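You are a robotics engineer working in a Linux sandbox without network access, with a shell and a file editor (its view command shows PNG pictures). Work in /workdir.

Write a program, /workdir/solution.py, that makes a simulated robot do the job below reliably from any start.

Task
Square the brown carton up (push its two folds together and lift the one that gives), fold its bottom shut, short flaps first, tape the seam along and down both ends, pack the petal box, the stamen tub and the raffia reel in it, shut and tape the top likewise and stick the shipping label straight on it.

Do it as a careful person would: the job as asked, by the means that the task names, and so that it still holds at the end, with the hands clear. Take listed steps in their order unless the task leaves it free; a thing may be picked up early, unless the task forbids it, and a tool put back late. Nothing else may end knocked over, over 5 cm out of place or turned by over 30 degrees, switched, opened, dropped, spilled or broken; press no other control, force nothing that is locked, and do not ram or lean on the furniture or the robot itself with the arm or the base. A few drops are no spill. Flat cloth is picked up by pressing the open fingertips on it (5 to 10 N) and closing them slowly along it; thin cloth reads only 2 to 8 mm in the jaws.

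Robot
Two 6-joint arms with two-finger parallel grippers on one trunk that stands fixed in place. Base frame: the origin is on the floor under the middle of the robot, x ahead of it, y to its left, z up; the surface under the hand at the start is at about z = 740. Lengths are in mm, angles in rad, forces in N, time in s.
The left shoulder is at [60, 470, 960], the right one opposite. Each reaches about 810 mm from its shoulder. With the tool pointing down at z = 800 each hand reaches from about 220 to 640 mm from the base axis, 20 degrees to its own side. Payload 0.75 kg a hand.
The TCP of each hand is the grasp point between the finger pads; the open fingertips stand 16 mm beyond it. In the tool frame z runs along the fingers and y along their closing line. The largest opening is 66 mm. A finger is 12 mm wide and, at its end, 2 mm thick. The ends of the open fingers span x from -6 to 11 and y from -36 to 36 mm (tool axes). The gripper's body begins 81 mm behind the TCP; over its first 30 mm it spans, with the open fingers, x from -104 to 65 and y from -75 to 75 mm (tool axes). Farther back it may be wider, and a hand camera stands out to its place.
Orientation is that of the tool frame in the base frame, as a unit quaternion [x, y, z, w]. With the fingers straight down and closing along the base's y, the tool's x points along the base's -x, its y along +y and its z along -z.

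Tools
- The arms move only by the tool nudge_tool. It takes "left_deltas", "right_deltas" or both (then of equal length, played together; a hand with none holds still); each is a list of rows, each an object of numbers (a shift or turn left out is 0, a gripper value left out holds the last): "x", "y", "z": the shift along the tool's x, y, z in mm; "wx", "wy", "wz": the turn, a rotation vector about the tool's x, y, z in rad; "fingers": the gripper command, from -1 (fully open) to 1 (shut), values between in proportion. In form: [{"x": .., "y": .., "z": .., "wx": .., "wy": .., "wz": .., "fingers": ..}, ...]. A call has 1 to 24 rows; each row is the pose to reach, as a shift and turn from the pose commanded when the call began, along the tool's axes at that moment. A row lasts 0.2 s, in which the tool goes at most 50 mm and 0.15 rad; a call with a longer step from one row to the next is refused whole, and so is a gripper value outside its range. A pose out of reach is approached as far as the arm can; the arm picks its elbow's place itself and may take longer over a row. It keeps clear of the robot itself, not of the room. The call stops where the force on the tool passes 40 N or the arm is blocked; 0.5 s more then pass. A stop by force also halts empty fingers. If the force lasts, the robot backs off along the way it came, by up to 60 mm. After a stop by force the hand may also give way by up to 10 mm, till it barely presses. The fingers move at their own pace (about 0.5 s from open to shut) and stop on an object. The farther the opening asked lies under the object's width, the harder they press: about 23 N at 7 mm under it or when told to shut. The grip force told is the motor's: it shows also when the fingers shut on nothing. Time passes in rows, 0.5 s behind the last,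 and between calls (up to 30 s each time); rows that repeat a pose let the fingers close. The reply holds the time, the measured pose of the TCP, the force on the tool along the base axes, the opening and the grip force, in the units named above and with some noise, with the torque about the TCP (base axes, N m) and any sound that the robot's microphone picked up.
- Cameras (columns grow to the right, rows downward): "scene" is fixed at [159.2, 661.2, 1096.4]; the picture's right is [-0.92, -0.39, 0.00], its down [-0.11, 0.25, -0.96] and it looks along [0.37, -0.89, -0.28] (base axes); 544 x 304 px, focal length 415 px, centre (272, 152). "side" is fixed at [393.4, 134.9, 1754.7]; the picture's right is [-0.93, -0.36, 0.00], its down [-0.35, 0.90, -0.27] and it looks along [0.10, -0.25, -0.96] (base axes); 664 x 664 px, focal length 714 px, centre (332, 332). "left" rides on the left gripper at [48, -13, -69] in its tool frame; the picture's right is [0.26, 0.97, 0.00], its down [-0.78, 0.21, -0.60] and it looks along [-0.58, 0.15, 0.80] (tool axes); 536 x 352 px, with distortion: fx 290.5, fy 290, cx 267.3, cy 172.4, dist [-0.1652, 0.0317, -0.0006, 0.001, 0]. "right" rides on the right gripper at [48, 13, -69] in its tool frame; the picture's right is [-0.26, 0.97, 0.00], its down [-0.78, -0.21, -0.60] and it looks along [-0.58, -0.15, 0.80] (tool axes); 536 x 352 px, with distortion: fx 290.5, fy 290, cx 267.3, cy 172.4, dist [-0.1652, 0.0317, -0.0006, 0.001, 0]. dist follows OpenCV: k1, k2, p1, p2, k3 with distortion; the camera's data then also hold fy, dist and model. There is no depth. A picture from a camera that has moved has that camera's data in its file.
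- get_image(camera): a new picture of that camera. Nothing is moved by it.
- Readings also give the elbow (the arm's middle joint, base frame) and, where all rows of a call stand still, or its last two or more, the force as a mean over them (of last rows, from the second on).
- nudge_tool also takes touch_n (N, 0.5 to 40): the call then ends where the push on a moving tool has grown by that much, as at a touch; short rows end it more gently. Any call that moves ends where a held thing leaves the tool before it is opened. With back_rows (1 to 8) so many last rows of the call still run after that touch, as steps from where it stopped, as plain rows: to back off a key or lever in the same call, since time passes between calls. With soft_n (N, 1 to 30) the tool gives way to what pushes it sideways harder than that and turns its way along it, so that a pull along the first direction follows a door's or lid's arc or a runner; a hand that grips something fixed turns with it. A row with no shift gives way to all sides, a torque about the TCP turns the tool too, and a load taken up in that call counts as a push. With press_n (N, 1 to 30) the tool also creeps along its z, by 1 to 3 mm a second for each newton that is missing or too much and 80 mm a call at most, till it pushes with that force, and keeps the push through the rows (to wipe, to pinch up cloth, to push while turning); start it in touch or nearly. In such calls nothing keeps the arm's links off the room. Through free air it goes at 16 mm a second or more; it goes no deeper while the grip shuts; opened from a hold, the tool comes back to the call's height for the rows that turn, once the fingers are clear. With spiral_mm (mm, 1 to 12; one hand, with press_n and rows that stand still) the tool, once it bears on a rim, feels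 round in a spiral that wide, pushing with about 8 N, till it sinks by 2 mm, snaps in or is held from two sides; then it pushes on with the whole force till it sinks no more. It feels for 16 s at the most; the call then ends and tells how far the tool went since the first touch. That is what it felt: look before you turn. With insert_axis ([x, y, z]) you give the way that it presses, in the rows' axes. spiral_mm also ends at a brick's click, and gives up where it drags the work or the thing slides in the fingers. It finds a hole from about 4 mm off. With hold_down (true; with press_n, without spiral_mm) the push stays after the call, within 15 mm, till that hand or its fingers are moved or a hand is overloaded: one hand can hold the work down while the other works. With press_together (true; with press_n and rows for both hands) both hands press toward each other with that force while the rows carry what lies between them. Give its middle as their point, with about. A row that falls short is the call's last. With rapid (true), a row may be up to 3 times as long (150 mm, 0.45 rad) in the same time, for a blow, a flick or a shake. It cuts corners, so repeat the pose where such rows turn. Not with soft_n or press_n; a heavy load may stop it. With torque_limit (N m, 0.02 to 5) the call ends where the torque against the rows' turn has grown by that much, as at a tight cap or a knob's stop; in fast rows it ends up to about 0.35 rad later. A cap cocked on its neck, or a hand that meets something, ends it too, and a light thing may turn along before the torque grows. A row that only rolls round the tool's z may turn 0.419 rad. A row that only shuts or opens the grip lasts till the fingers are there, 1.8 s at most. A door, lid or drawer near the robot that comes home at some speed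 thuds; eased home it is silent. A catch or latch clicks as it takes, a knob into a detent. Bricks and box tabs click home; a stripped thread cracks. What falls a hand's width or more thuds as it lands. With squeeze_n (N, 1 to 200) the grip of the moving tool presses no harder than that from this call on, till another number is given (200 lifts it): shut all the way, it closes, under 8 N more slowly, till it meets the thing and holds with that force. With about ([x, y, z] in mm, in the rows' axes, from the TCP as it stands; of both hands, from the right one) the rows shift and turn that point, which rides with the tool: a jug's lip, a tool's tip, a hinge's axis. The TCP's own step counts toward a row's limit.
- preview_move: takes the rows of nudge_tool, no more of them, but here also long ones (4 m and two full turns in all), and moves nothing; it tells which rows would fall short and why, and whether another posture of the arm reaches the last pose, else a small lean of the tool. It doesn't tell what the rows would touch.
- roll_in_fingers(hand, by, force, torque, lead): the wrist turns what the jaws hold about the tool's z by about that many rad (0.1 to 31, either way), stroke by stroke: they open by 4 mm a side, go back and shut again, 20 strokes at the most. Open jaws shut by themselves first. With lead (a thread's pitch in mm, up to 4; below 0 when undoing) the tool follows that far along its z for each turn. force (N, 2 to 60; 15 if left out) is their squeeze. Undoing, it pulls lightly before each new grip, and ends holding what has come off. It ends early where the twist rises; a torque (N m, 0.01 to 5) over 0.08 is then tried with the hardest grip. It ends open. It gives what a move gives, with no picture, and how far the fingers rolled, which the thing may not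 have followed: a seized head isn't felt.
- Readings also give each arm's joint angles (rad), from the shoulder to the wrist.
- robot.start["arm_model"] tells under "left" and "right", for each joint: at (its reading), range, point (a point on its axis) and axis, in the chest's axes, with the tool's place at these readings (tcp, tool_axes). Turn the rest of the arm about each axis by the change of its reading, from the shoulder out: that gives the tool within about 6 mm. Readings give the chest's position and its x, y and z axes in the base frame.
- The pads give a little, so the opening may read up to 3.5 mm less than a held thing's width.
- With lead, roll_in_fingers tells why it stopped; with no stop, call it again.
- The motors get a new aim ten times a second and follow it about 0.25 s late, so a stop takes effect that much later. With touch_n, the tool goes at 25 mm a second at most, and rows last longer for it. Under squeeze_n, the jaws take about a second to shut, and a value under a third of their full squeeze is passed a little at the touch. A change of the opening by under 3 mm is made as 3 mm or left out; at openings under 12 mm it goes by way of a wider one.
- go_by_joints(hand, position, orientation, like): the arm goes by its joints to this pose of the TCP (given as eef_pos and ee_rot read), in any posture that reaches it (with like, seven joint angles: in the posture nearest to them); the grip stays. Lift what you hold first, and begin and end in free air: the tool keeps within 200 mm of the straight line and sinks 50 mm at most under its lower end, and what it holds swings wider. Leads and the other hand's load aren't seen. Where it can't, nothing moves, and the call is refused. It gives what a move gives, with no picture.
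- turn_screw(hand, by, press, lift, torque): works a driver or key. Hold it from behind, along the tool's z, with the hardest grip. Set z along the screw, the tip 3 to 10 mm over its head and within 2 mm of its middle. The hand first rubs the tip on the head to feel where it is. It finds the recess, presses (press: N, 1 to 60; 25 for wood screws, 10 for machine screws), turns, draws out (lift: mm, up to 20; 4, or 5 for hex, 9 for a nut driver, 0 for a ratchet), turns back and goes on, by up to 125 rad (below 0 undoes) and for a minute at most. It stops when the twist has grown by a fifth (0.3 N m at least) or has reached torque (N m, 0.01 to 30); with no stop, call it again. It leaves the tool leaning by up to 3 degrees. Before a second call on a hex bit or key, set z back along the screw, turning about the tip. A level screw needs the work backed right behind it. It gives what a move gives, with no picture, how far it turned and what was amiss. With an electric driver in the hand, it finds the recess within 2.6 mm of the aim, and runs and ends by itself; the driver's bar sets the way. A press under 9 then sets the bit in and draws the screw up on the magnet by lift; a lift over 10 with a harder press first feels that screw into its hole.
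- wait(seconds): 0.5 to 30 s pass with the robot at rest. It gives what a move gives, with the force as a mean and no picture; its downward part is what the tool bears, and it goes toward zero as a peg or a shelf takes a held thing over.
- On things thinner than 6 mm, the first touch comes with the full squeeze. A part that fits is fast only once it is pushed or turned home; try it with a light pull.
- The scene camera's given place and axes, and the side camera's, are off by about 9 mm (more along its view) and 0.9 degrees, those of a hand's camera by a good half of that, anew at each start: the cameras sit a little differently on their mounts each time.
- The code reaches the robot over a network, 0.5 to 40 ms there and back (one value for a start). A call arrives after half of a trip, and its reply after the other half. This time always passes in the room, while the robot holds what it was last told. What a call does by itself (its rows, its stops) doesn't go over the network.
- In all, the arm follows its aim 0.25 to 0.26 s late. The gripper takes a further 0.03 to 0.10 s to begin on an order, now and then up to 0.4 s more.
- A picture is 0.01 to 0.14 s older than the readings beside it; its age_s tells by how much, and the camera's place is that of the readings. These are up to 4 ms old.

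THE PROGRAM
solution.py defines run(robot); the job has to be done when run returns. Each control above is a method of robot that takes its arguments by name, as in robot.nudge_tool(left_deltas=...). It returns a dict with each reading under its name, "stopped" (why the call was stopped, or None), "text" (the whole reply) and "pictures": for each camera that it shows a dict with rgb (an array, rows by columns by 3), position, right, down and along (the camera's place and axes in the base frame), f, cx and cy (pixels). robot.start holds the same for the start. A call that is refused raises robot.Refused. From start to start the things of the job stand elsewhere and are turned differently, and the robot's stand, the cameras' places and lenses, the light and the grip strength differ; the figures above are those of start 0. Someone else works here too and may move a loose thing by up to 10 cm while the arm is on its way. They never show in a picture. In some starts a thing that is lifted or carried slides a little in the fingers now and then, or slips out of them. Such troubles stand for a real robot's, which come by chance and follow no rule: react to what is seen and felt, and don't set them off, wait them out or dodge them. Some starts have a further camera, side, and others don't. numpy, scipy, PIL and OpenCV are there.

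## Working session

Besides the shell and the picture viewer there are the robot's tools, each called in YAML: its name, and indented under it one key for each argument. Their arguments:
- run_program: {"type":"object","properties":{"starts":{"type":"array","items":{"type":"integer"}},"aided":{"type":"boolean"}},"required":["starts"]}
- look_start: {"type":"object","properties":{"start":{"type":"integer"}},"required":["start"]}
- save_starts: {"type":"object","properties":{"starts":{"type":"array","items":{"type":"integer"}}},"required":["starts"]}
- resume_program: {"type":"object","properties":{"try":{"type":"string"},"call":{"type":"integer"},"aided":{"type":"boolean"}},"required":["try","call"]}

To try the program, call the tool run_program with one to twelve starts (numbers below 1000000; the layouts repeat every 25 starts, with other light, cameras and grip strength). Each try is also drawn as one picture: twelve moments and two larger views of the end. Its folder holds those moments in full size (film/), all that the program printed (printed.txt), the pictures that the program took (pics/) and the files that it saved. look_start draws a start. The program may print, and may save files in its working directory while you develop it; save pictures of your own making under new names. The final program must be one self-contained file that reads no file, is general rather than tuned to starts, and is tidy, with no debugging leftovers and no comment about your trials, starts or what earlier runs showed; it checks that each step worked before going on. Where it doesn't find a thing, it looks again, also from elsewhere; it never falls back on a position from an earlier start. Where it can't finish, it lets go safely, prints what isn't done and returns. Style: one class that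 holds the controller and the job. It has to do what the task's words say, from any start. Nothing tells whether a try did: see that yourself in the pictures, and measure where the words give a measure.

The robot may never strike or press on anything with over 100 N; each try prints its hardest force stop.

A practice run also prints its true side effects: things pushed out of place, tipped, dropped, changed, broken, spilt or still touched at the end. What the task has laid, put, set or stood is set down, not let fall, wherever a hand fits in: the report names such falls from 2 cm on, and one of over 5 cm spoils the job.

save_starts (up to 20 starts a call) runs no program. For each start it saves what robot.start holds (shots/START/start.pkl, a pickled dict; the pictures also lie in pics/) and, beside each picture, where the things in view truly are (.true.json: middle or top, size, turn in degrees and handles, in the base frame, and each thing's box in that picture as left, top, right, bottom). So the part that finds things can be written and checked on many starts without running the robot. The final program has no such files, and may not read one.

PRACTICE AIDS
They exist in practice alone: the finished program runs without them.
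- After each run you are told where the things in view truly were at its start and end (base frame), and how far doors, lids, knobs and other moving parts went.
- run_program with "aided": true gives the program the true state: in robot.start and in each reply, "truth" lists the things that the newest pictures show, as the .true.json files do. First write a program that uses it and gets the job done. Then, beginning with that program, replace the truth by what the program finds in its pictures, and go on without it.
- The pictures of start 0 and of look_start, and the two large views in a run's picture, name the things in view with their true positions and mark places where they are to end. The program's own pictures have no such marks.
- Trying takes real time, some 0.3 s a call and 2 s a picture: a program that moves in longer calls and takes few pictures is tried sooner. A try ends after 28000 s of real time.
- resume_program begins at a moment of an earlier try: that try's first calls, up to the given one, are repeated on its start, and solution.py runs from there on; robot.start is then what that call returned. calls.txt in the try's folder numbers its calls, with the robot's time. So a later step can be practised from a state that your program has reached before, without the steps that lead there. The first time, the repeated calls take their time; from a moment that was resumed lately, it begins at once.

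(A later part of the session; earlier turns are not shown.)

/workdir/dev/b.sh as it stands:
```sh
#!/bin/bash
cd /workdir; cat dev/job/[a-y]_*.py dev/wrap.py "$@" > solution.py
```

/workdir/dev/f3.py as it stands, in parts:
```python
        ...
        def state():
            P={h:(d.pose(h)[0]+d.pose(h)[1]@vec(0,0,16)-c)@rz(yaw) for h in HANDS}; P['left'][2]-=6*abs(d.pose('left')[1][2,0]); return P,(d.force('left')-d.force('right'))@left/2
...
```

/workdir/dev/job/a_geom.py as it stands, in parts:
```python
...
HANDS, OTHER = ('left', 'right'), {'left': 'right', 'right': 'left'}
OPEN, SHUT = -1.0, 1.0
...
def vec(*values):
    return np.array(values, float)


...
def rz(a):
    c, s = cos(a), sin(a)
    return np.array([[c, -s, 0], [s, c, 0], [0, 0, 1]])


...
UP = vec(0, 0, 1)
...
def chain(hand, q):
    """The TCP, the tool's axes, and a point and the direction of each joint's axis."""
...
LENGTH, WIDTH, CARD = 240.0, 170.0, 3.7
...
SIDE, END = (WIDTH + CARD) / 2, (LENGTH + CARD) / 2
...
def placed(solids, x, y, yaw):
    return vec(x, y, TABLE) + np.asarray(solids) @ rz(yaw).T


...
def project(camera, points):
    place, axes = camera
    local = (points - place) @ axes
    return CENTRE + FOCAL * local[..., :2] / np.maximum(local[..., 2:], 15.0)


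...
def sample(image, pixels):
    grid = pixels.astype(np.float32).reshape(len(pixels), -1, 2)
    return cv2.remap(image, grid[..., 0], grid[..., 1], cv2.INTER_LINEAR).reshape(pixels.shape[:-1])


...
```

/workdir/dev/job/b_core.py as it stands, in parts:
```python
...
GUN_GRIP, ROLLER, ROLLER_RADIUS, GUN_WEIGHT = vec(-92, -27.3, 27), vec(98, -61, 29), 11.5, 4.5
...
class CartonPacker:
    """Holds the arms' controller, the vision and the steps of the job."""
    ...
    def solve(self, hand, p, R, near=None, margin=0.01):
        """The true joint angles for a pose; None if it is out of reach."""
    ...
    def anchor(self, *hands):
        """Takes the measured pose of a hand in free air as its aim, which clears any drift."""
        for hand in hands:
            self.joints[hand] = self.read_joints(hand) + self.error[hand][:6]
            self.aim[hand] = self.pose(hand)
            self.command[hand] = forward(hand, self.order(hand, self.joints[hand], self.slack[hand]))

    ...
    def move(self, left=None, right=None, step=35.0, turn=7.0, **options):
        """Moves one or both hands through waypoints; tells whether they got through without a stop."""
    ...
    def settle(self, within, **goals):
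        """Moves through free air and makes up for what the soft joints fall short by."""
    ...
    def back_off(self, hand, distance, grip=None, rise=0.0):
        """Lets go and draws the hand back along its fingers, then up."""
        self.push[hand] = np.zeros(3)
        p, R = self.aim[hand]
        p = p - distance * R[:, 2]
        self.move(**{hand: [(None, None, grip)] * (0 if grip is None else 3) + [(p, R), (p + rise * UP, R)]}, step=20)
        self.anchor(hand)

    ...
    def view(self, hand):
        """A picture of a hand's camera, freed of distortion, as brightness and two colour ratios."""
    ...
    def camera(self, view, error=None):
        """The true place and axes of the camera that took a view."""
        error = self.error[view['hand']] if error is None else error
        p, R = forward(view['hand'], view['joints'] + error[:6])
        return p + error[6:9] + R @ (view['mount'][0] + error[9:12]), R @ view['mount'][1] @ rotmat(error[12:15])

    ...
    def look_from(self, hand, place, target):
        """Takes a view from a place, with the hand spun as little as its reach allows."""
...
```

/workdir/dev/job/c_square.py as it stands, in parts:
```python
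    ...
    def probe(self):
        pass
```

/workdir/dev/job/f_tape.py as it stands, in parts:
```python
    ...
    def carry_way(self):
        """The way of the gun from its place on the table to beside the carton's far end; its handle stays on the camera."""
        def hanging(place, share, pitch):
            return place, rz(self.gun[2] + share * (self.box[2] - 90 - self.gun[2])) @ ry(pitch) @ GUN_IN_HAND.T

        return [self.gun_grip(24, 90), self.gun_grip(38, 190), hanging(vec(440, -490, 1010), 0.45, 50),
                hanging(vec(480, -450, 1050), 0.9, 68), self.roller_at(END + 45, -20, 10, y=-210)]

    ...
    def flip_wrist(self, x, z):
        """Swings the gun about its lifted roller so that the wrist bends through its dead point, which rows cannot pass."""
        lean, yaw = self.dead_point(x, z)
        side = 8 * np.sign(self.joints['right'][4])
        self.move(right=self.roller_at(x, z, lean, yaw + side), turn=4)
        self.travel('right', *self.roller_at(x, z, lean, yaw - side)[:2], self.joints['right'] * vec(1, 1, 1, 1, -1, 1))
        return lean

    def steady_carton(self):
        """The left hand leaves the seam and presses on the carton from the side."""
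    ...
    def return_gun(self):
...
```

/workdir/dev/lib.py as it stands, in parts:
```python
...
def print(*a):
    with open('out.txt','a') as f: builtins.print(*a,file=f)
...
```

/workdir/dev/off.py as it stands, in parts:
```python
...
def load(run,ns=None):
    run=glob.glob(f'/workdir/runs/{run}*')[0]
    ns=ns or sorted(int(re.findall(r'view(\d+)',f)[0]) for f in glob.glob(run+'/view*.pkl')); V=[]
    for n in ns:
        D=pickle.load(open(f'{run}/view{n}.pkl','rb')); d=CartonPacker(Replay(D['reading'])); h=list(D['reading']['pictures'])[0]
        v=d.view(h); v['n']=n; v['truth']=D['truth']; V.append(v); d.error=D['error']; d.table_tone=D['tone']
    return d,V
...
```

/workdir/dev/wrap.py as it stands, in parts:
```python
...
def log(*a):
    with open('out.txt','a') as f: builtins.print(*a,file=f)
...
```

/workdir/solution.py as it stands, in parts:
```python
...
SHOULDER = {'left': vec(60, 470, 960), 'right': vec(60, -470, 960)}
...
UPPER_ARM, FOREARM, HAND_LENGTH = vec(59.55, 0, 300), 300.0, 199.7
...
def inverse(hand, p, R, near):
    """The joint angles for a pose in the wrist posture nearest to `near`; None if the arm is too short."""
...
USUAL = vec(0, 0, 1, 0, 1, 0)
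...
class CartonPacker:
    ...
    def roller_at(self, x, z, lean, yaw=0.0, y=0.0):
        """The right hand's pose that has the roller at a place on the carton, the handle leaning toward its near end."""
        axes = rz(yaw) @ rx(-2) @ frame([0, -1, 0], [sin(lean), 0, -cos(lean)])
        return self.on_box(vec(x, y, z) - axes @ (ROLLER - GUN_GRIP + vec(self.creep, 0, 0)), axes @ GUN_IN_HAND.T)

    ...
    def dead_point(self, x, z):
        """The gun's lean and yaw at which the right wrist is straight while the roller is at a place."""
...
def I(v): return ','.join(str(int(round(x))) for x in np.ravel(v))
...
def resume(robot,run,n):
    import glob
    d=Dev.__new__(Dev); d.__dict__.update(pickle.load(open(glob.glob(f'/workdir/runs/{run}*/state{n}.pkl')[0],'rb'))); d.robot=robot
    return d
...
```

View /workdir/tmp/a.png

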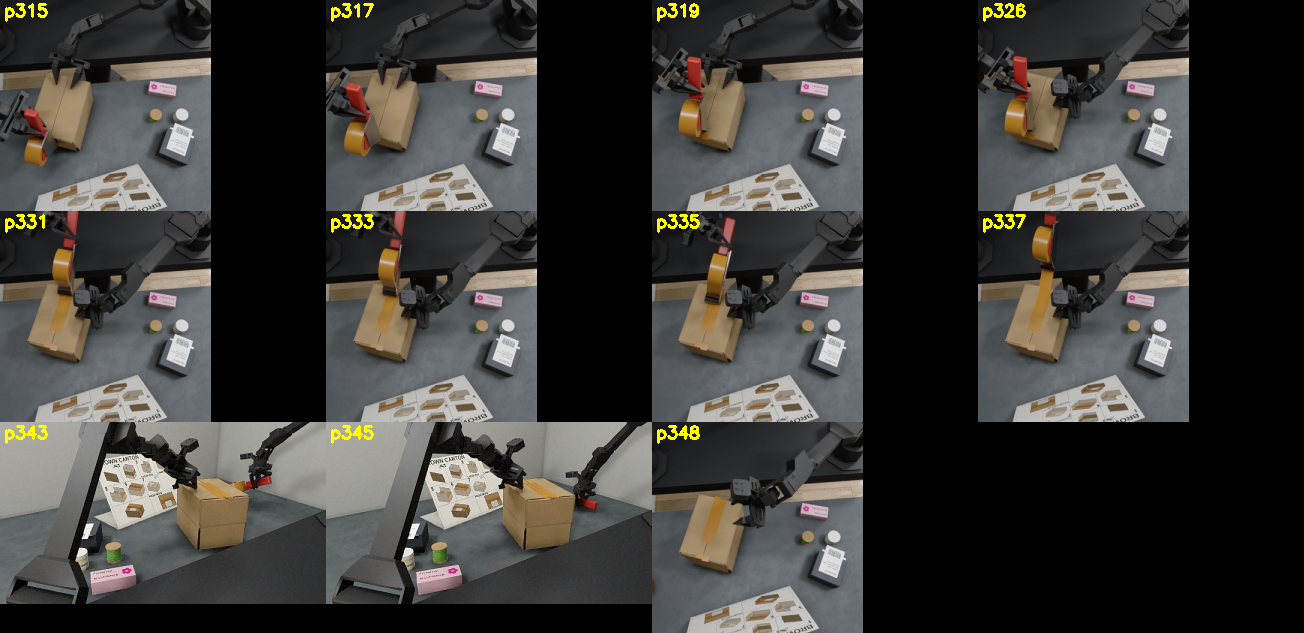

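```bash
cd /workdir; python3 - <<'E'
import cv2,numpy as np
r='runs/074_start9/'
ims=[cv2.imread(r+f'p{n}.png')[200:560,0:360] for n in (315,317,319,326,333,335)]
ims=[cv2.resize(i,None,fx=1.3,fy=1.3) for i in ims]
a=np.vstack([np.hstack(ims[:3]),np.hstack(ims[3:])])
b=np.hstack([cv2.imread(r+'pics/401_right.png'),cv2.imread(r+'pics/405_left.png')])
b=np.pad(b,((0,0),(0,a.shape[1]-b.shape[1]),(0,0)))
cv2.imwrite('tmp/a.png',(255*(np.vstack([a,b])/255.)**0.75).astype(np.uint8))
E
```

```text
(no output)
```

View /workdir/tmp/a.png

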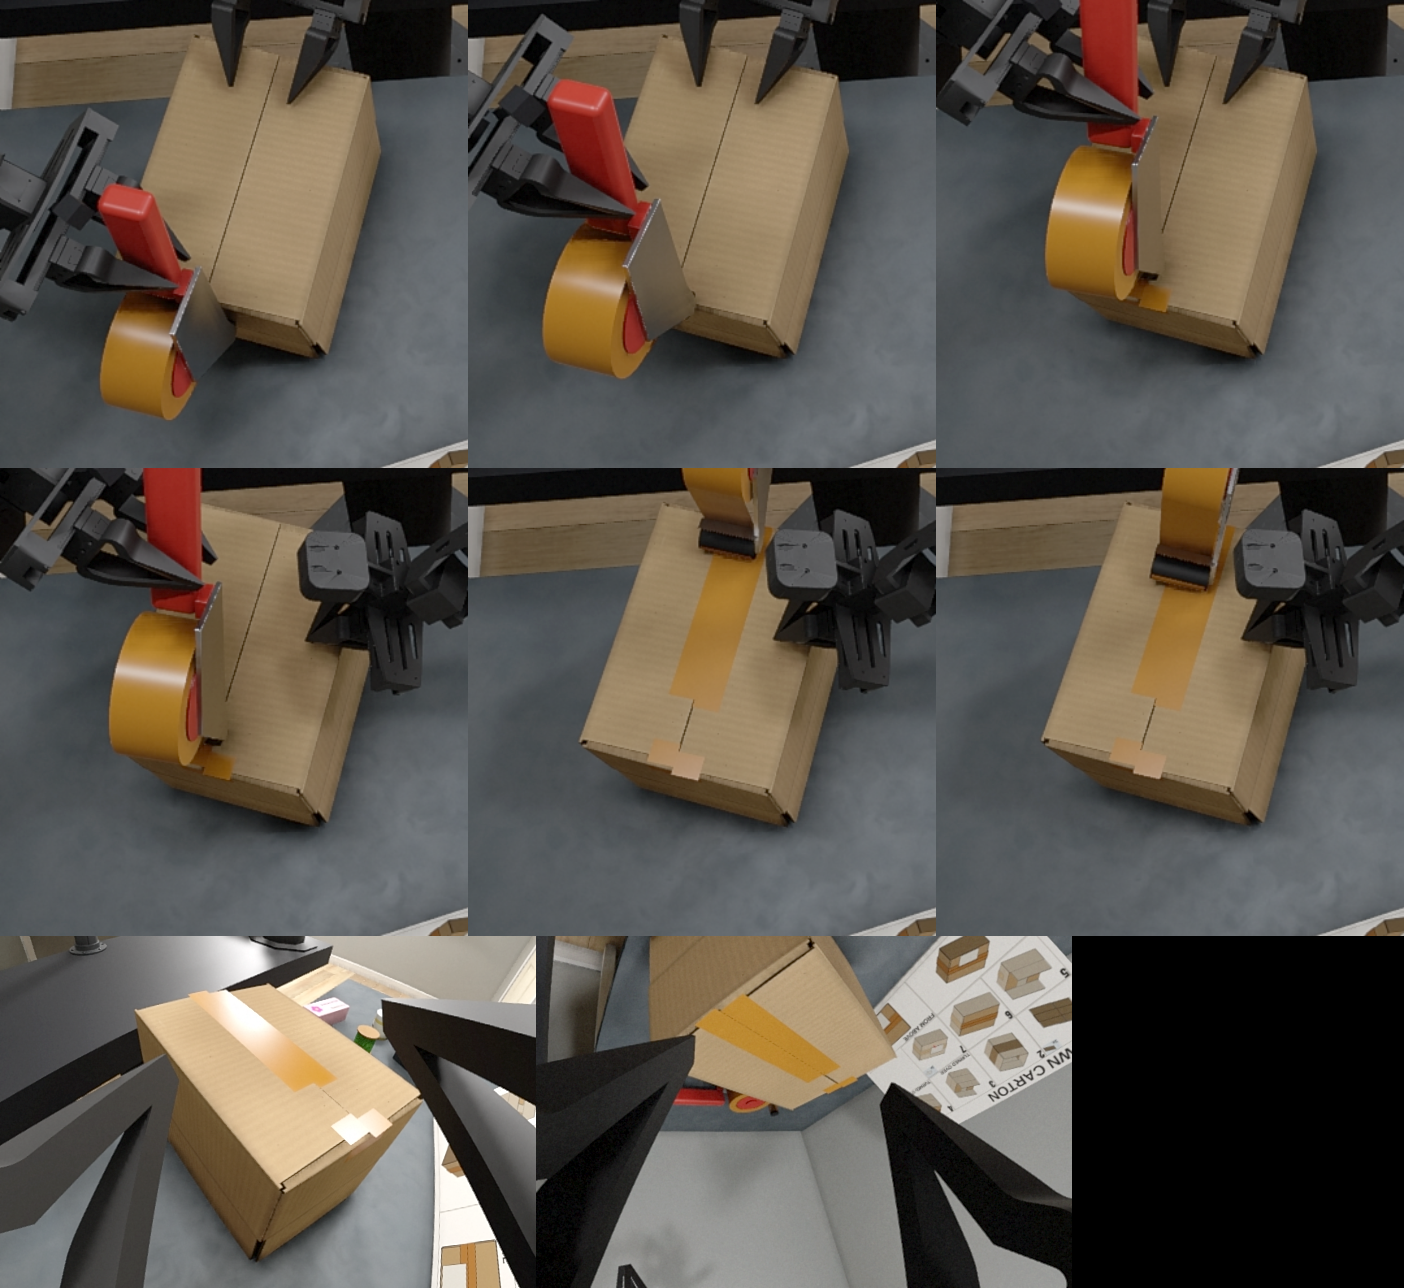

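```bash
cd /workdir; cat > tmp/t6.py <<'E'
import runpy,os,pickle
G=runpy.run_path('/workdir/solution.py'); globals().update(G)
d=resume(None,'073_start9',311)
print(d.box)
for bx in (410,450,490):
    d.box[:3]=bx,-140,-20
    print(bx,[(x,I(d.dead_point(x,25))) for x in (135,100,60,20,-20,-60,-100,-140)])
    for lean in (-5,0,10,20):
        p,R,_=d.roller_at(135,-50,lean); print('   lean',lean,'reach',round(np.linalg.norm(p-HAND_LENGTH*R[:,2]-SHOULDER['right'])),end='')
    print()
E
python3 tmp/t6.py; ls shots/9 runs/074_start9/film | head -40
```

```text
[ 420.9 -146.5  -18.    89.9   86.9   84.8   90.8   89.9]
410 [(135, '55,4'), (100, '55,8'), (60, '55,12'), (20, '56,17'), (-20, '57,22'), (-60, '58,28'), (-100, '59,33'), (-140, '59,39')]
   lean -5 reach 549   lean 0 reach 530   lean 10 reach 493   lean 20 reach 454
450 [(135, '55,2'), (100, '55,5'), (60, '55,9'), (20, '55,13'), (-20, '56,17'), (-60, '56,22'), (-100, '57,28'), (-140, '58,33')]
   lean -5 reach 584   lean 0 reach 565   lean 10 reach 526   lean 20 reach 486
490 [(135, '56,0'), (100, '56,2'), (60, '55,6'), (20, '55,9'), (-20, '55,13'), (-60, '55,18'), (-100, '56,23'), (-140, '56,28')]
   lean -5 reach 620   lean 0 reach 601   lean 10 reach 560   lean 20 reach 519
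runs/074_start9/film:
00_265s.png
01_281s.png
02_281s.png
03_296s.png
04_314s.png
05_331s.png
06_331s.png
07_350s.png
08_361s.png
09_364s.png
10_364s.png
11_379s.png

shots/9:
pics
start.pkl
```

```bash
cd /workdir; ls runs/073_start9/pics | grep right | tail -6; ls runs/073_start9/view*.pkl
```

```text
343_right.json
343_right.png
346_right.json
346_right.png
349_right.json
349_right.png
runs/073_start9/view296.pkl
runs/073_start9/view299.pkl
runs/073_start9/view302.pkl
runs/073_start9/view305.pkl
```

```bash
cd /workdir; cat > tmp/t6.py <<'E'
import runpy,os,pickle
G=runpy.run_path('/workdir/solution.py'); globals().update(G)
d=resume(None,'073_start9',311)
for rim in (927.4,843):
  d.rim=rim
  for bx in (410,490):
    d.box[:3]=bx,-140,-20
    print('rim',rim,'bx',bx)
    for x,z in ((135,-50),(125,13),(40,13),(-60,13),(-135,13),(-135,-55)):
        o=f'{x:5d},{z:4d} '
        for lean in (0,10,25,35,46,60,70):
            p,R,_=d.roller_at(x,z,lean); q=inverse('right',p,R,USUAL)
            o+=f' | {lean}: '+('-' if q is None else '%4d%4d%5d'%tuple(np.degrees(q[3:])))
        print(o)
E
python3 tmp/t6.py
```

```text
rim 927.4 bx 410
  135, -50  | 0:   48  60  111 | 10:   46  48  103 | 25:   45  29   93 | 35:   47  15   85 | 46:  151   2  -24 | 60:   29 -23   90 | 70:   29 -40   86
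  125,  13  | 0:   43  67  120 | 10:   40  56  114 | 25:   33  37  108 | 35:   25  24  108 | 46:   -1  10  129 | 60:   60 -15   58 | 70:   44 -30   70
   40,  13  | 0:   42  57  121 | 10:   36  47  120 | 25:   19  31  125 | 35:   -4  21  143 | 46:  126 -18    6 | 60:   80 -29   45 | 70:   66 -42   56
  -60,  13  | 0:   37  47  130 | 10:   24  39  137 | 25:   -9  29  161 | 35:  139 -29    6 | 46:  112 -35   27 | 60:  -88  47 -136 | 70:  -98  56 -129
 -135,  13  | 0:   27  41  144 | 10:    6  35  158 | 25:  -31  35 -171 | 35:  -52  40 -155 | 46:  -69  48 -144 | 60:  -83  58 -136 | 70:  -90  66 -132
 -135, -55  | 0:   37  29  132 | 10:   10  22  154 | 25:  -46  24 -154 | 35:  -68  33 -136 | 46:  -81  44 -126 | 60:  -91  58 -120 | 70:  -95  66 -118
rim 927.4 bx 490
  135, -50  | 0:   43  74  123 | 10:   43  57  109 | 25:   44  36   94 | 35:   48  22   82 | 46:   81   8   42 | 60:    5 -18  109 | 70:   13 -34   95
  125,  13  | 0: - | 10:   38  66  119 | 25:   35  44  106 | 35:   33  30   99 | 46:   30  14   93 | 60:   25  -7   89 | 70:   24 -23   85
   40,  13  | 0:   41  66  124 | 10:   37  54  118 | 25:   28  36  114 | 35:   17  23  118 | 46:  -19  11  147 | 60:   67 -17   52 | 70:   50 -31   65
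  -60,  13  | 0:   39  54  126 | 10:   31  44  126 | 25:   10  29  137 | 35:  -17  22  158 | 46:  120 -22   14 | 60:   84 -33   44 | 70:   70 -44   53
 -135,  13  | 0:   35  47  133 | 10:   21  38  140 | 25:  -11  29  163 | 35:  139 -29    6 | 46:  112 -34   27 | 60:  -88  46 -137 | 70:  -98  55 -131
 -135, -55  | 0:   44  37  121 | 10:   30  27  129 | 25:  -19  16  172 | 35:  117 -20   30 | 46:   92 -31   51 | 60: -101  47 -118 | 70: -107  58 -115
rim 843 bx 410
  135, -50  | 0:   56  51   97 | 10:   58  39   86 | 25:   73  21   62 | 35:  114  12   17 | 46:   -3 -19  130 | 60:   17 -40  104 | 70:   22 -56   96
  125,  13  | 0:   50  56  107 | 10:   49  44   99 | 25:   50  25   88 | 35:   58  12   74 | 46:    2  -6  124 | 60:   28 -28   93 | 70:   30 -45   88
   40,  13  | 0:   51  47  107 | 10:   48  35  104 | 25:   37  16  106 | 35:  -17   4  157 | 46:   66 -15   68 | 60:   54 -37   77 | 70: -128  52 -101
  -60,  13  | 0:   49  36  114 | 10:   37  25  121 | 25:  158 -13   -6 | 35:  107 -19   40 | 46:   86 -32   58 | 60: -104  49 -112 | 70: -108  60 -110
 -135,  13  | 0:   41  27  128 | 10:   12  19  152 | 25:  -52  22 -148 | 35:  -73  32 -130 | 46:  -85  44 -121 | 60:  -93  58 -117 | 70:  -96  67 -115
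 -135, -55  | 0:   67  19  100 | 10:   39   6  125 | 25:   89 -17   72 | 35:  -96  31 -103 | 46:  -99  45 -101 | 60: -100  60 -102 | 70: -101  69 -103
rim 843 bx 490
  135, -50  | 0:   49  61  108 | 10:   51  47   95 | 25:   62  28   72 | 35:   86  16   41 | 46:  147  15  -25 | 60:    3 -33  112 | 70:   10 -48  100
  125,  13  | 0:   45  67  117 | 10:   45  53  105 | 25:   48  33   89 | 35:   56  19   74 | 46:  112   7   11 | 60:    8 -22  107 | 70:   15 -38   95
   40,  13  | 0:   48  54  111 | 10:   47  42  104 | 25:   45  23   95 | 35:   46   9   88 | 46:   33  -6   96 | 60:   35 -28   87 | 70:   34 -44   84
  -60,  13  | 0:   49  43  111 | 10:   44  32  111 | 25:   21  14  125 | 35:  128  -8   13 | 46:   75 -20   61 | 60:   61 -39   72 | 70: -122  52 -105
 -135,  13  | 0:   47  34  118 | 10:   33  24  126 | 25:  156 -14   -3 | 35:  108 -19   39 | 46:   87 -31   57 | 60: -104  48 -114 | 70: -108  59 -112
 -135, -55  | 0:   64  27   98 | 10:   60  15   97 | 25:   82  -5   70 | 35:   69 -19   81 | 46: -113  35  -97 | 60: -114  52  -98 | 70: -115  63  -99
```

View /workdir/runs/073_start9/pics/349_right.png

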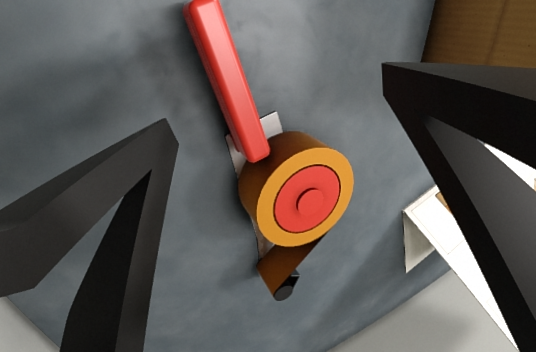

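```bash
cd /workdir; cat dev/off.py; cat > tmp/t7.py <<'E'
import sys; sys.path.insert(0,'dev')
from off import *
import pickle
st=pickle.load(open('runs/073_start9/state311.pkl','rb')); gun=st['gun']; print(gun)
outs=[]
for n in (302,305):
    v=pickle.load(open(f'runs/073_start9/view{n}.pkl','rb'))
    class Rb:
        start=v['reading']
        def get_image(s,camera): return v['reading']
    d=CartonPacker(Rb()); d.error=v['error']; view=d.view('right'); cam=d.camera(view)
    for h in (2,54):
        g=np.mgrid[-220:140:0.6,-110:80:0.6].transpose(1,2,0); P=placed(np.concatenate([g,np.full_like(g[...,:1],h)],-1),*gun)
        px=project(cam,P); L=sample(view['light'],px); im=np.stack([L*np.exp(sample(view['tone'][...,1].copy(),px)),L,L*np.exp(sample(view['tone'][...,0].copy(),px))],-1)
        im=(255*np.clip(im/230,0,1)**0.7).astype(np.uint8).copy()
        for x in range(-200,140,50): cv2.line(im,(0,int((x+220)/.6)),(999,int((x+220)/.6)),(0,255,0),1)
        for y in range(-100,80,50): cv2.line(im,(int((y+110)/.6),0),(int((y+110)/.6),999),(0,255,0),1)
        outs.append(im)
cv2.imwrite('tmp/a.png',np.hstack(outs))
E
python3 tmp/t7.py
```

```text
"""offline helpers: loads the job code and the views that a run saved"""
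import glob,re,sys,os
exec(''.join(open(f).read() for f in sorted(glob.glob('/workdir/dev/job/[a-y]_*.py'))+['/workdir/dev/wrap.py']),globals())
log=print
class Replay:
    def __init__(s,r): s.start=r
    def get_image(s,camera): return s.start
def load(run,ns=None):
    run=glob.glob(f'/workdir/runs/{run}*')[0]
    ns=ns or sorted(int(re.findall(r'view(\d+)',f)[0]) for f in glob.glob(run+'/view*.pkl')); V=[]
    for n in ns:
        D=pickle.load(open(f'{run}/view{n}.pkl','rb')); d=CartonPacker(Replay(D['reading'])); h=list(D['reading']['pictures'])[0]
        v=d.view(h); v['n']=n; v['truth']=D['truth']; V.append(v); d.error=D['error']; d.table_tone=D['tone']
    return d,V
def picture(v):
    g=np.exp(np.stack([v['tone'][...,1],0*v['light'],v['tone'][...,0]],-1)); g=g/g.mean(2,keepdims=True)*(v['light'][...,None]+4)-4
    return (255*np.clip(g/255,0,1)**0.8).astype(np.uint8)
def overlay(d,v,solids,colour=None,cam=None,zoom=1):
    im=cv2.resize(picture(v),None,fx=zoom,fy=zoom); cam=cam or d.camera(v); m=outline(cam,solids)
    if not len(m): return im
    px=locate(cam,solids,m); o=find_edges(d.shows(v,colour),v['clear'],px,m[:,3:],3) if colour else np.zeros(len(m))
    for p,k in zip(px,o): cv2.circle(im,tuple(np.round(((p+.5)*zoom-.5)*16).astype(int)),16,(0,255,0) if abs(k)<1.5 else (0,0,255),-1,shift=4)
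    return im
sys.path.insert(0,'/workdir/tmp'); from mont import mont
[ 589.3 -468.8    8.8]
```

View /workdir/tmp/a.png

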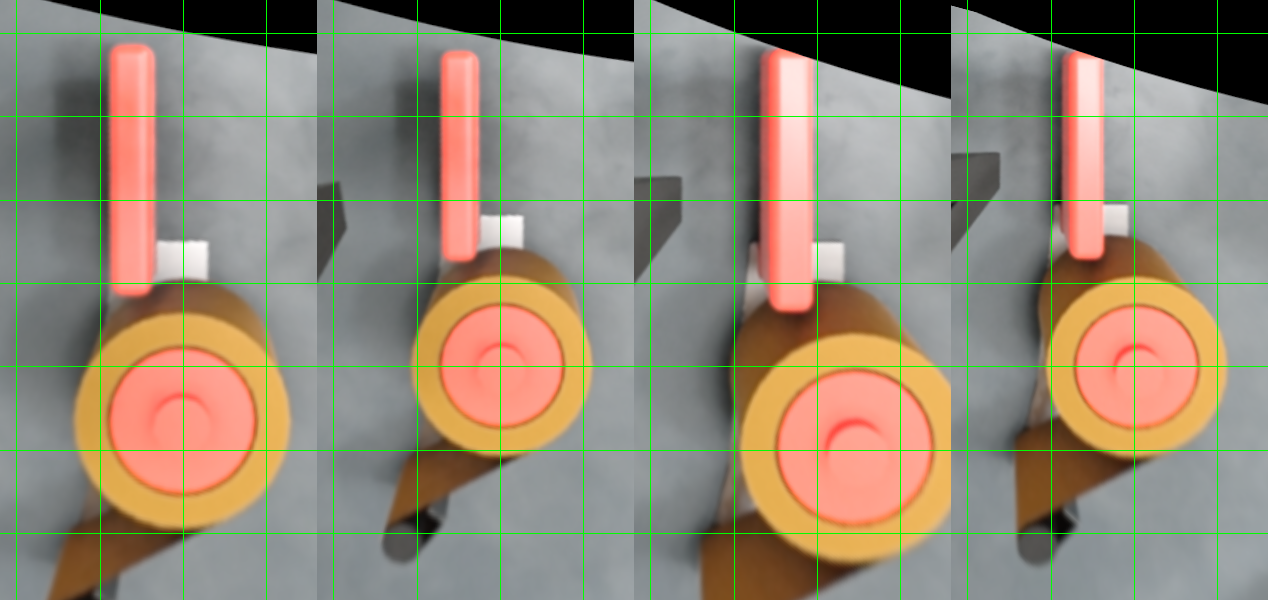

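```bash
cd /workdir; cat > tmp/t8.py <<'E'
import sys; sys.path.insert(0,'dev')
from off import *
rows=[]
def torque(hand,q,push):
    p,R,points,axes=chain(hand,q); shoulder,elbow,wrist=points[1:4]
    W=[(7.8,(shoulder+elbow)/2,2),(7.4,(elbow+wrist)/2,3),(7.8,wrist+90*R[:,2],6)]
    own=sum((np.cross(at-points,-w*UP)*axes).sum(1)*(np.arange(6)<j) for w,at,j in W)
    return (own-(np.cross(p-points,push)*axes).sum(1))/1000
for run in sorted(glob.glob('runs/0[5-7]*')):
    fs=sorted(glob.glob(run+'/state*.pkl'),key=lambda f:int(re.findall(r'state(\d+)',f)[0])); last={}
    for f in fs:
        s=pickle.load(open(f,'rb'))
        for h in HANDS:
            key=tuple(s['joints'][h]); before=last.get(h); last[h]=key
            if before is None or key==before: continue
            if np.abs(s['push'][h][:2]).max()>0 or s['push'][h][2]<0: continue
            gun=s['push'][h][2]>0
            if s['grip'][h]>0.9 and not gun and s['reading'][h+'_gripper_width']>1: continue
            q=np.delete(np.array(s['reading'][h+'_joint angles']),2)+s['error'][h][:6]
            r=q-s['joints'][h]
            if np.abs(r).max()<1e-9 or np.abs(r).max()>0.1: continue
            rows.append(np.r_[r,s['slack'][h],torque(h,q,s['push'][h]),gun,h=='left',int(run.split('start')[1])])
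A=np.array(rows); print(A.shape); np.set_printoptions(precision=2)
for st in np.unique(A[:,20]):
 for left in (0,1):
  B=A[(A[:,20]==st)&(A[:,19]==left)]; print('start',st,'left',left,len(B))
  for j in range(6):
    m=np.abs(B[:,6+j])>0.99; r,s,t=B[m,j]*1e3,B[m,6+j],B[m,12+j]
    X=np.c_[np.ones_like(s),t,s,s*np.abs(t)]; w=np.ones_like(r)
    for _ in range(10):
        c=np.linalg.solve(X.T*w@X+1e-3*np.eye(4),X.T*w@r); w=1/(1+((r-X@c)/2)**2)
    print('  j',j,'n',m.sum(),'coef(1,t,s,s|t|)',c,'mad before',np.median(np.abs(r)).round(1),'after',np.median(np.abs(r-X@c)).round(1),'t',t.min().round(1),t.max().round(1))
E
python3 tmp/t8.py
```

```text
Traceback (most recent call last):
  File "/workdir/tmp/t8.py", line 14, in <module>
    key=tuple(s['joints'][h]); before=last.get(h); last[h]=key
              ~^^^^^^^^^^
KeyError: 'joints'
```

```bash
cd /workdir; sed -i "s/        for h in HANDS:/        for h in HANDS if 'joints' in s and 'error' in s and 'aim' in s else ():/" tmp/t8.py; python3 tmp/t8.py
```

```text
(766, 21)
start 9.0 left 0 406
  j 0 n 325 coef(1,t,s,s|t|) [0.65 0.   0.54 0.  ] mad before 2.7 after 2.4 t 0.0 0.0
  j 1 n 346 coef(1,t,s,s|t|) [ 0.54 -0.06  4.17 -1.15] mad before 3.4 after 3.0 t 1.2 9.7
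  j 2 n 328 coef(1,t,s,s|t|) [ 0.79 -0.16 -0.26 -0.11] mad before 3.6 after 3.6 t 1.1 6.0
  j 3 n 343 coef(1,t,s,s|t|) [ 0.4   0.95 -2.34  4.43] mad before 4.3 after 4.3 t -1.0 1.2
  j 4 n 339 coef(1,t,s,s|t|) [-0.23 -5.3  -2.21  4.76] mad before 3.6 after 3.1 t -0.5 1.0
  j 5 n 366 coef(1,t,s,s|t|) [ 0.26  0.   -1.61 -0.  ] mad before 5.0 after 4.9 t -0.0 0.0
start 9.0 left 1 341
  j 0 n 231 coef(1,t,s,s|t|) [0.2  0.   1.29 0.  ] mad before 2.0 after 1.7 t 0.0 0.0
  j 1 n 305 coef(1,t,s,s|t|) [ 3.06 -0.56  6.86 -1.43] mad before 4.7 after 3.6 t 2.2 9.0
  j 2 n 265 coef(1,t,s,s|t|) [ 9.49 -2.8   5.27 -1.14] mad before 4.8 after 5.0 t 2.5 4.0
  j 3 n 257 coef(1,t,s,s|t|) [-0.7   1.05 -2.25  8.14] mad before 3.2 after 3.2 t -0.6 0.6
  j 4 n 254 coef(1,t,s,s|t|) [ 1.29 -2.49 -0.49  5.52] mad before 3.5 after 3.2 t -0.3 0.6
  j 5 n 295 coef(1,t,s,s|t|) [ 0.94 -0.   -2.36  0.  ] mad before 4.1 after 3.5 t -0.0 0.0
start 47.0 left 0 11
  j 0 n 11 coef(1,t,s,s|t|) [0.88 0.   0.49 0.  ] mad before 0.7 after 0.6 t 0.0 0.0
  j 1 n 11 coef(1,t,s,s|t|) [-12.26   1.59  -6.68   0.35] mad before 3.9 after 1.1 t 1.1 7.4
  j 2 n 11 coef(1,t,s,s|t|) [ 1.18 -0.58 -8.79  2.59] mad before 1.9 after 1.0 t 2.1 3.8
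  j 3 n 9 coef(1,t,s,s|t|) [-1.71  4.38 -3.67 15.77] mad before 2.5 after 0.8 t -0.5 0.5
  j 4 n 11 coef(1,t,s,s|t|) [-0.19 -2.84 -0.22 -7.67] mad before 0.8 after 1.2 t -0.5 0.5
  j 5 n 11 coef(1,t,s,s|t|) [ 1.32  0.   -1.41 -0.  ] mad before 2.8 after 1.6 t -0.0 0.0
start 47.0 left 1 8
  j 0 n 7 coef(1,t,s,s|t|) [-0.2   0.    1.11  0.  ] mad before 1.1 after 0.2 t 0.0 0.0
  j 1 n 8 coef(1,t,s,s|t|) [ 8.57 -1.29  5.62 -1.7 ] mad before 6.1 after 0.5 t 2.2 8.5
  j 2 n 8 coef(1,t,s,s|t|) [ 22.74  -5.18  34.59 -10.08] mad before 3.7 after 1.9 t 3.6 4.0
  j 3 n 8 coef(1,t,s,s|t|) [ 0.87  0.29 -0.22  2.49] mad before 0.8 after 0.7 t -0.5 0.4
  j 4 n 8 coef(1,t,s,s|t|) [-4.58 32.48 -4.96 36.56] mad before 1.8 after 0.5 t 0.1 0.6
  j 5 n 8 coef(1,t,s,s|t|) [-1.12  0.   -0.08  0.  ] mad before 2.3 after 2.2 t -0.0 0.0
```

```bash
cd /workdir; cat > dev/f5.py <<'E'
def main(robot):
    d=resume(robot,'073_start9',311)
    wall, top, down = END + CARD / 2 + ROLLER_RADIUS, CARD / 2 + ROLLER_RADIUS, -58
    d.creep=12
    at=d.roller_at
    def go(*a,anchor=False,step=8):
        d.move(right=at(*a),step=step,turn=4); log('cmd',I(a)); d.gprobe()
        if anchor: d.anchor('right')
    d.move(right=d.carry_way() + [at(wall + 25, down, 10, y=-100)], step=30)
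    d.settle(2, right=at(wall + 18, down, 9)); d.gprobe()
    go(wall-15,down,3,anchor=True)
    go(wall-38,down,-3,anchor=True)
    go(wall-38,-25,-3,anchor=True)
    go(wall-35,-2,-2,anchor=True)
    go(wall-35,top-7,0)
    go(wall-60,top-7,8)
    go(50,top-9,15)
    go(5,top-10,18)
    d.steady_carton(); d.gprobe()
    x=40
    go(x,top-5,18); go(x,top+14,18)
    lean=d.flip_wrist(x,top+14); d.gprobe()
    go(x+25,top+14,lean); go(x+25,top-14,lean); go(-40,top-14,56); go(-wall-10,top-14,56); go(-wall-35,top-14,56); go(-wall-35,-10,56,anchor=True)
    go(-wall+20,-8,56,anchor=True); go(-wall+20,-35,56,anchor=True); go(-wall+20,down,56)
    go(-wall-35,down,56); go(-wall-45,50,56,step=14)
    d.move(right=at(x, 50, lean, -10), step=25); d.flip_wrist(x,50)
    d.return_gun(); d.back_off('left',40,OPEN,100); d.probe(); d.probe(cam='scene')
    c=vec(*d.box[:2],d.rim); d.look_from('right',c+rz(d.box[2])@(200,-160,120),c)
E
dev/b.sh dev/f5.py; python3 dev/mock.py 073_start9 311
```

```text
mock ok
```

resume_program:
  try: "073_start9"
  call: 311
  aided: true

```text
start 9: the program ran to its end; ended at 386 s after 72 calls; force stops 0; side effects: none; picture: runs/075_start9/film.png
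truly, at the start (base frame, mm): brown carton middle [433.0, -36.0, 742.0], turned -104.0 degrees; petal box middle [319.0, 286.0, 760.0], turned -106.0 degrees; brown carton inside top [390.0, -25.0, 828.0], turned -104.0 degrees; stamen tub middle [453.0, 343.0, 769.0], turned -90.0 degrees; raffia reel middle [442.0, 235.0, 765.0], turned -84.0 degrees; shipping label middle [560.0, 308.0, 815.0], turned -118.0 degrees; brown carton left bottom flap middle [354.0, 19.0, 749.0], turned to 0.0 degrees (shut 90.0, open 0.0); brown carton front bottom flap middle [342.0, -14.0, 742.0], turned to 0.0 degrees (shut 90.0, open 0.0); brown carton left wall middle [441.0, -2.0, 749.0], turned to 2.0 degrees (shut 90.0, open 0.0); brown carton back bottom flap middle [302.0, -179.0, 752.0], turned to 0.0 degrees (shut 90.0, open 0.0); brown carton back wall middle [393.0, -201.0, 752.0], turned to 178.0 degrees (shut 90.0, open 0.0); brown carton left top flap middle [529.0, -23.0, 749.0], turned to 0.0 degrees (shut 90.0, open 0.0); brown carton front top flap middle [524.0, -58.0, 742.0], turned to 0.0 degrees (shut 90.0, open 0.0); brown carton back top flap middle [484.0, -223.0, 752.0], turned to 0.0 degrees (shut 90.0, open 0.0); label feeder middle [583.0, 296.0, 777.0], turned -118.0 degrees; carton leaflet middle [776.0, -47.0, 873.0], turned -77.0 degrees
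truly, at the end (base frame, mm): brown carton middle [449.0, -67.0, 876.0], turned 163.0 degrees; petal box middle [319.0, 286.0, 760.0], turned -106.0 degrees; brown carton inside top [423.0, -150.0, 921.0], turned 163.0 degrees; stamen tub middle [453.0, 343.0, 769.0], turned -90.0 degrees; raffia reel middle [442.0, 235.0, 765.0], turned -84.0 degrees; shipping label middle [560.0, 308.0, 815.0], turned -118.0 degrees; brown carton front bottom flap middle [436.0, -108.0, 927.0], turned to 90.2 degrees (shut 90.0, open 0.0); brown carton left bottom flap middle [495.0, -171.0, 923.0], turned to 90.0 degrees (shut 90.0, open 0.0); brown carton left wall middle [536.0, -185.0, 876.0], turned to 87.8 degrees (shut 90.0, open 0.0); brown carton back bottom flap middle [404.0, -189.0, 927.0], turned to 89.9 degrees (shut 90.0, open 0.0); brown carton right bottom flap middle [344.0, -127.0, 923.0], turned to 90.0 degrees (shut 90.0, open 0.0); brown carton back wall middle [391.0, -230.0, 876.0], turned to 92.2 degrees (shut 90.0, open 0.0); brown carton right wall middle [303.0, -112.0, 876.0], turned to 87.8 degrees (shut 90.0, open 0.0); brown carton left top flap middle [536.0, -185.0, 787.0], turned to -0.2 degrees (shut 90.0, open 0.0); brown carton back top flap middle [391.0, -230.0, 783.0], turned to 1.0 degrees (shut 90.0, open 0.0); brown carton front top flap middle [449.0, -67.0, 783.0], turned to 0.4 degrees (shut 90.0, open 0.0)
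truly, parts that move: brown carton left bottom flap turns from 90 (shut) to 0 (open) degrees: 0 at the start, 0 to 90 on the way, 90 at the end; brown carton front bottom flap turns from 90 (shut) to 0 (open) degrees: 0 at the start, 0 to 90.3 on the way, 90.2 at the end; brown carton left wall turns from 90 (shut) to 0 (open) degrees: 2 at the start, 2 to 87.8 on the way, 87.8 at the end; brown carton back bottom flap turns from 90 (shut) to 0 (open) degrees: 0 at the start, 0 to 90.3 on the way, 89.9 at the end; brown carton back wall turns from 90 (shut) to 0 (open) degrees: 178 at the start, 92.2 to 178 on the way, 92.2 at the end; brown carton left top flap turns from 90 (shut) to 0 (open) degrees: 0 at the start, -0.2 to 0 on the way, -0.2 at the end; brown carton front top flap turns from 90 (shut) to 0 (open) degrees: 0 at the start, -0.7 to 0.4 on the way, 0.4 at the end; brown carton back top flap turns from 90 (shut) to 0 (open) degrees: 0 at the start, 0 to 1 on the way, 1 at the end
```

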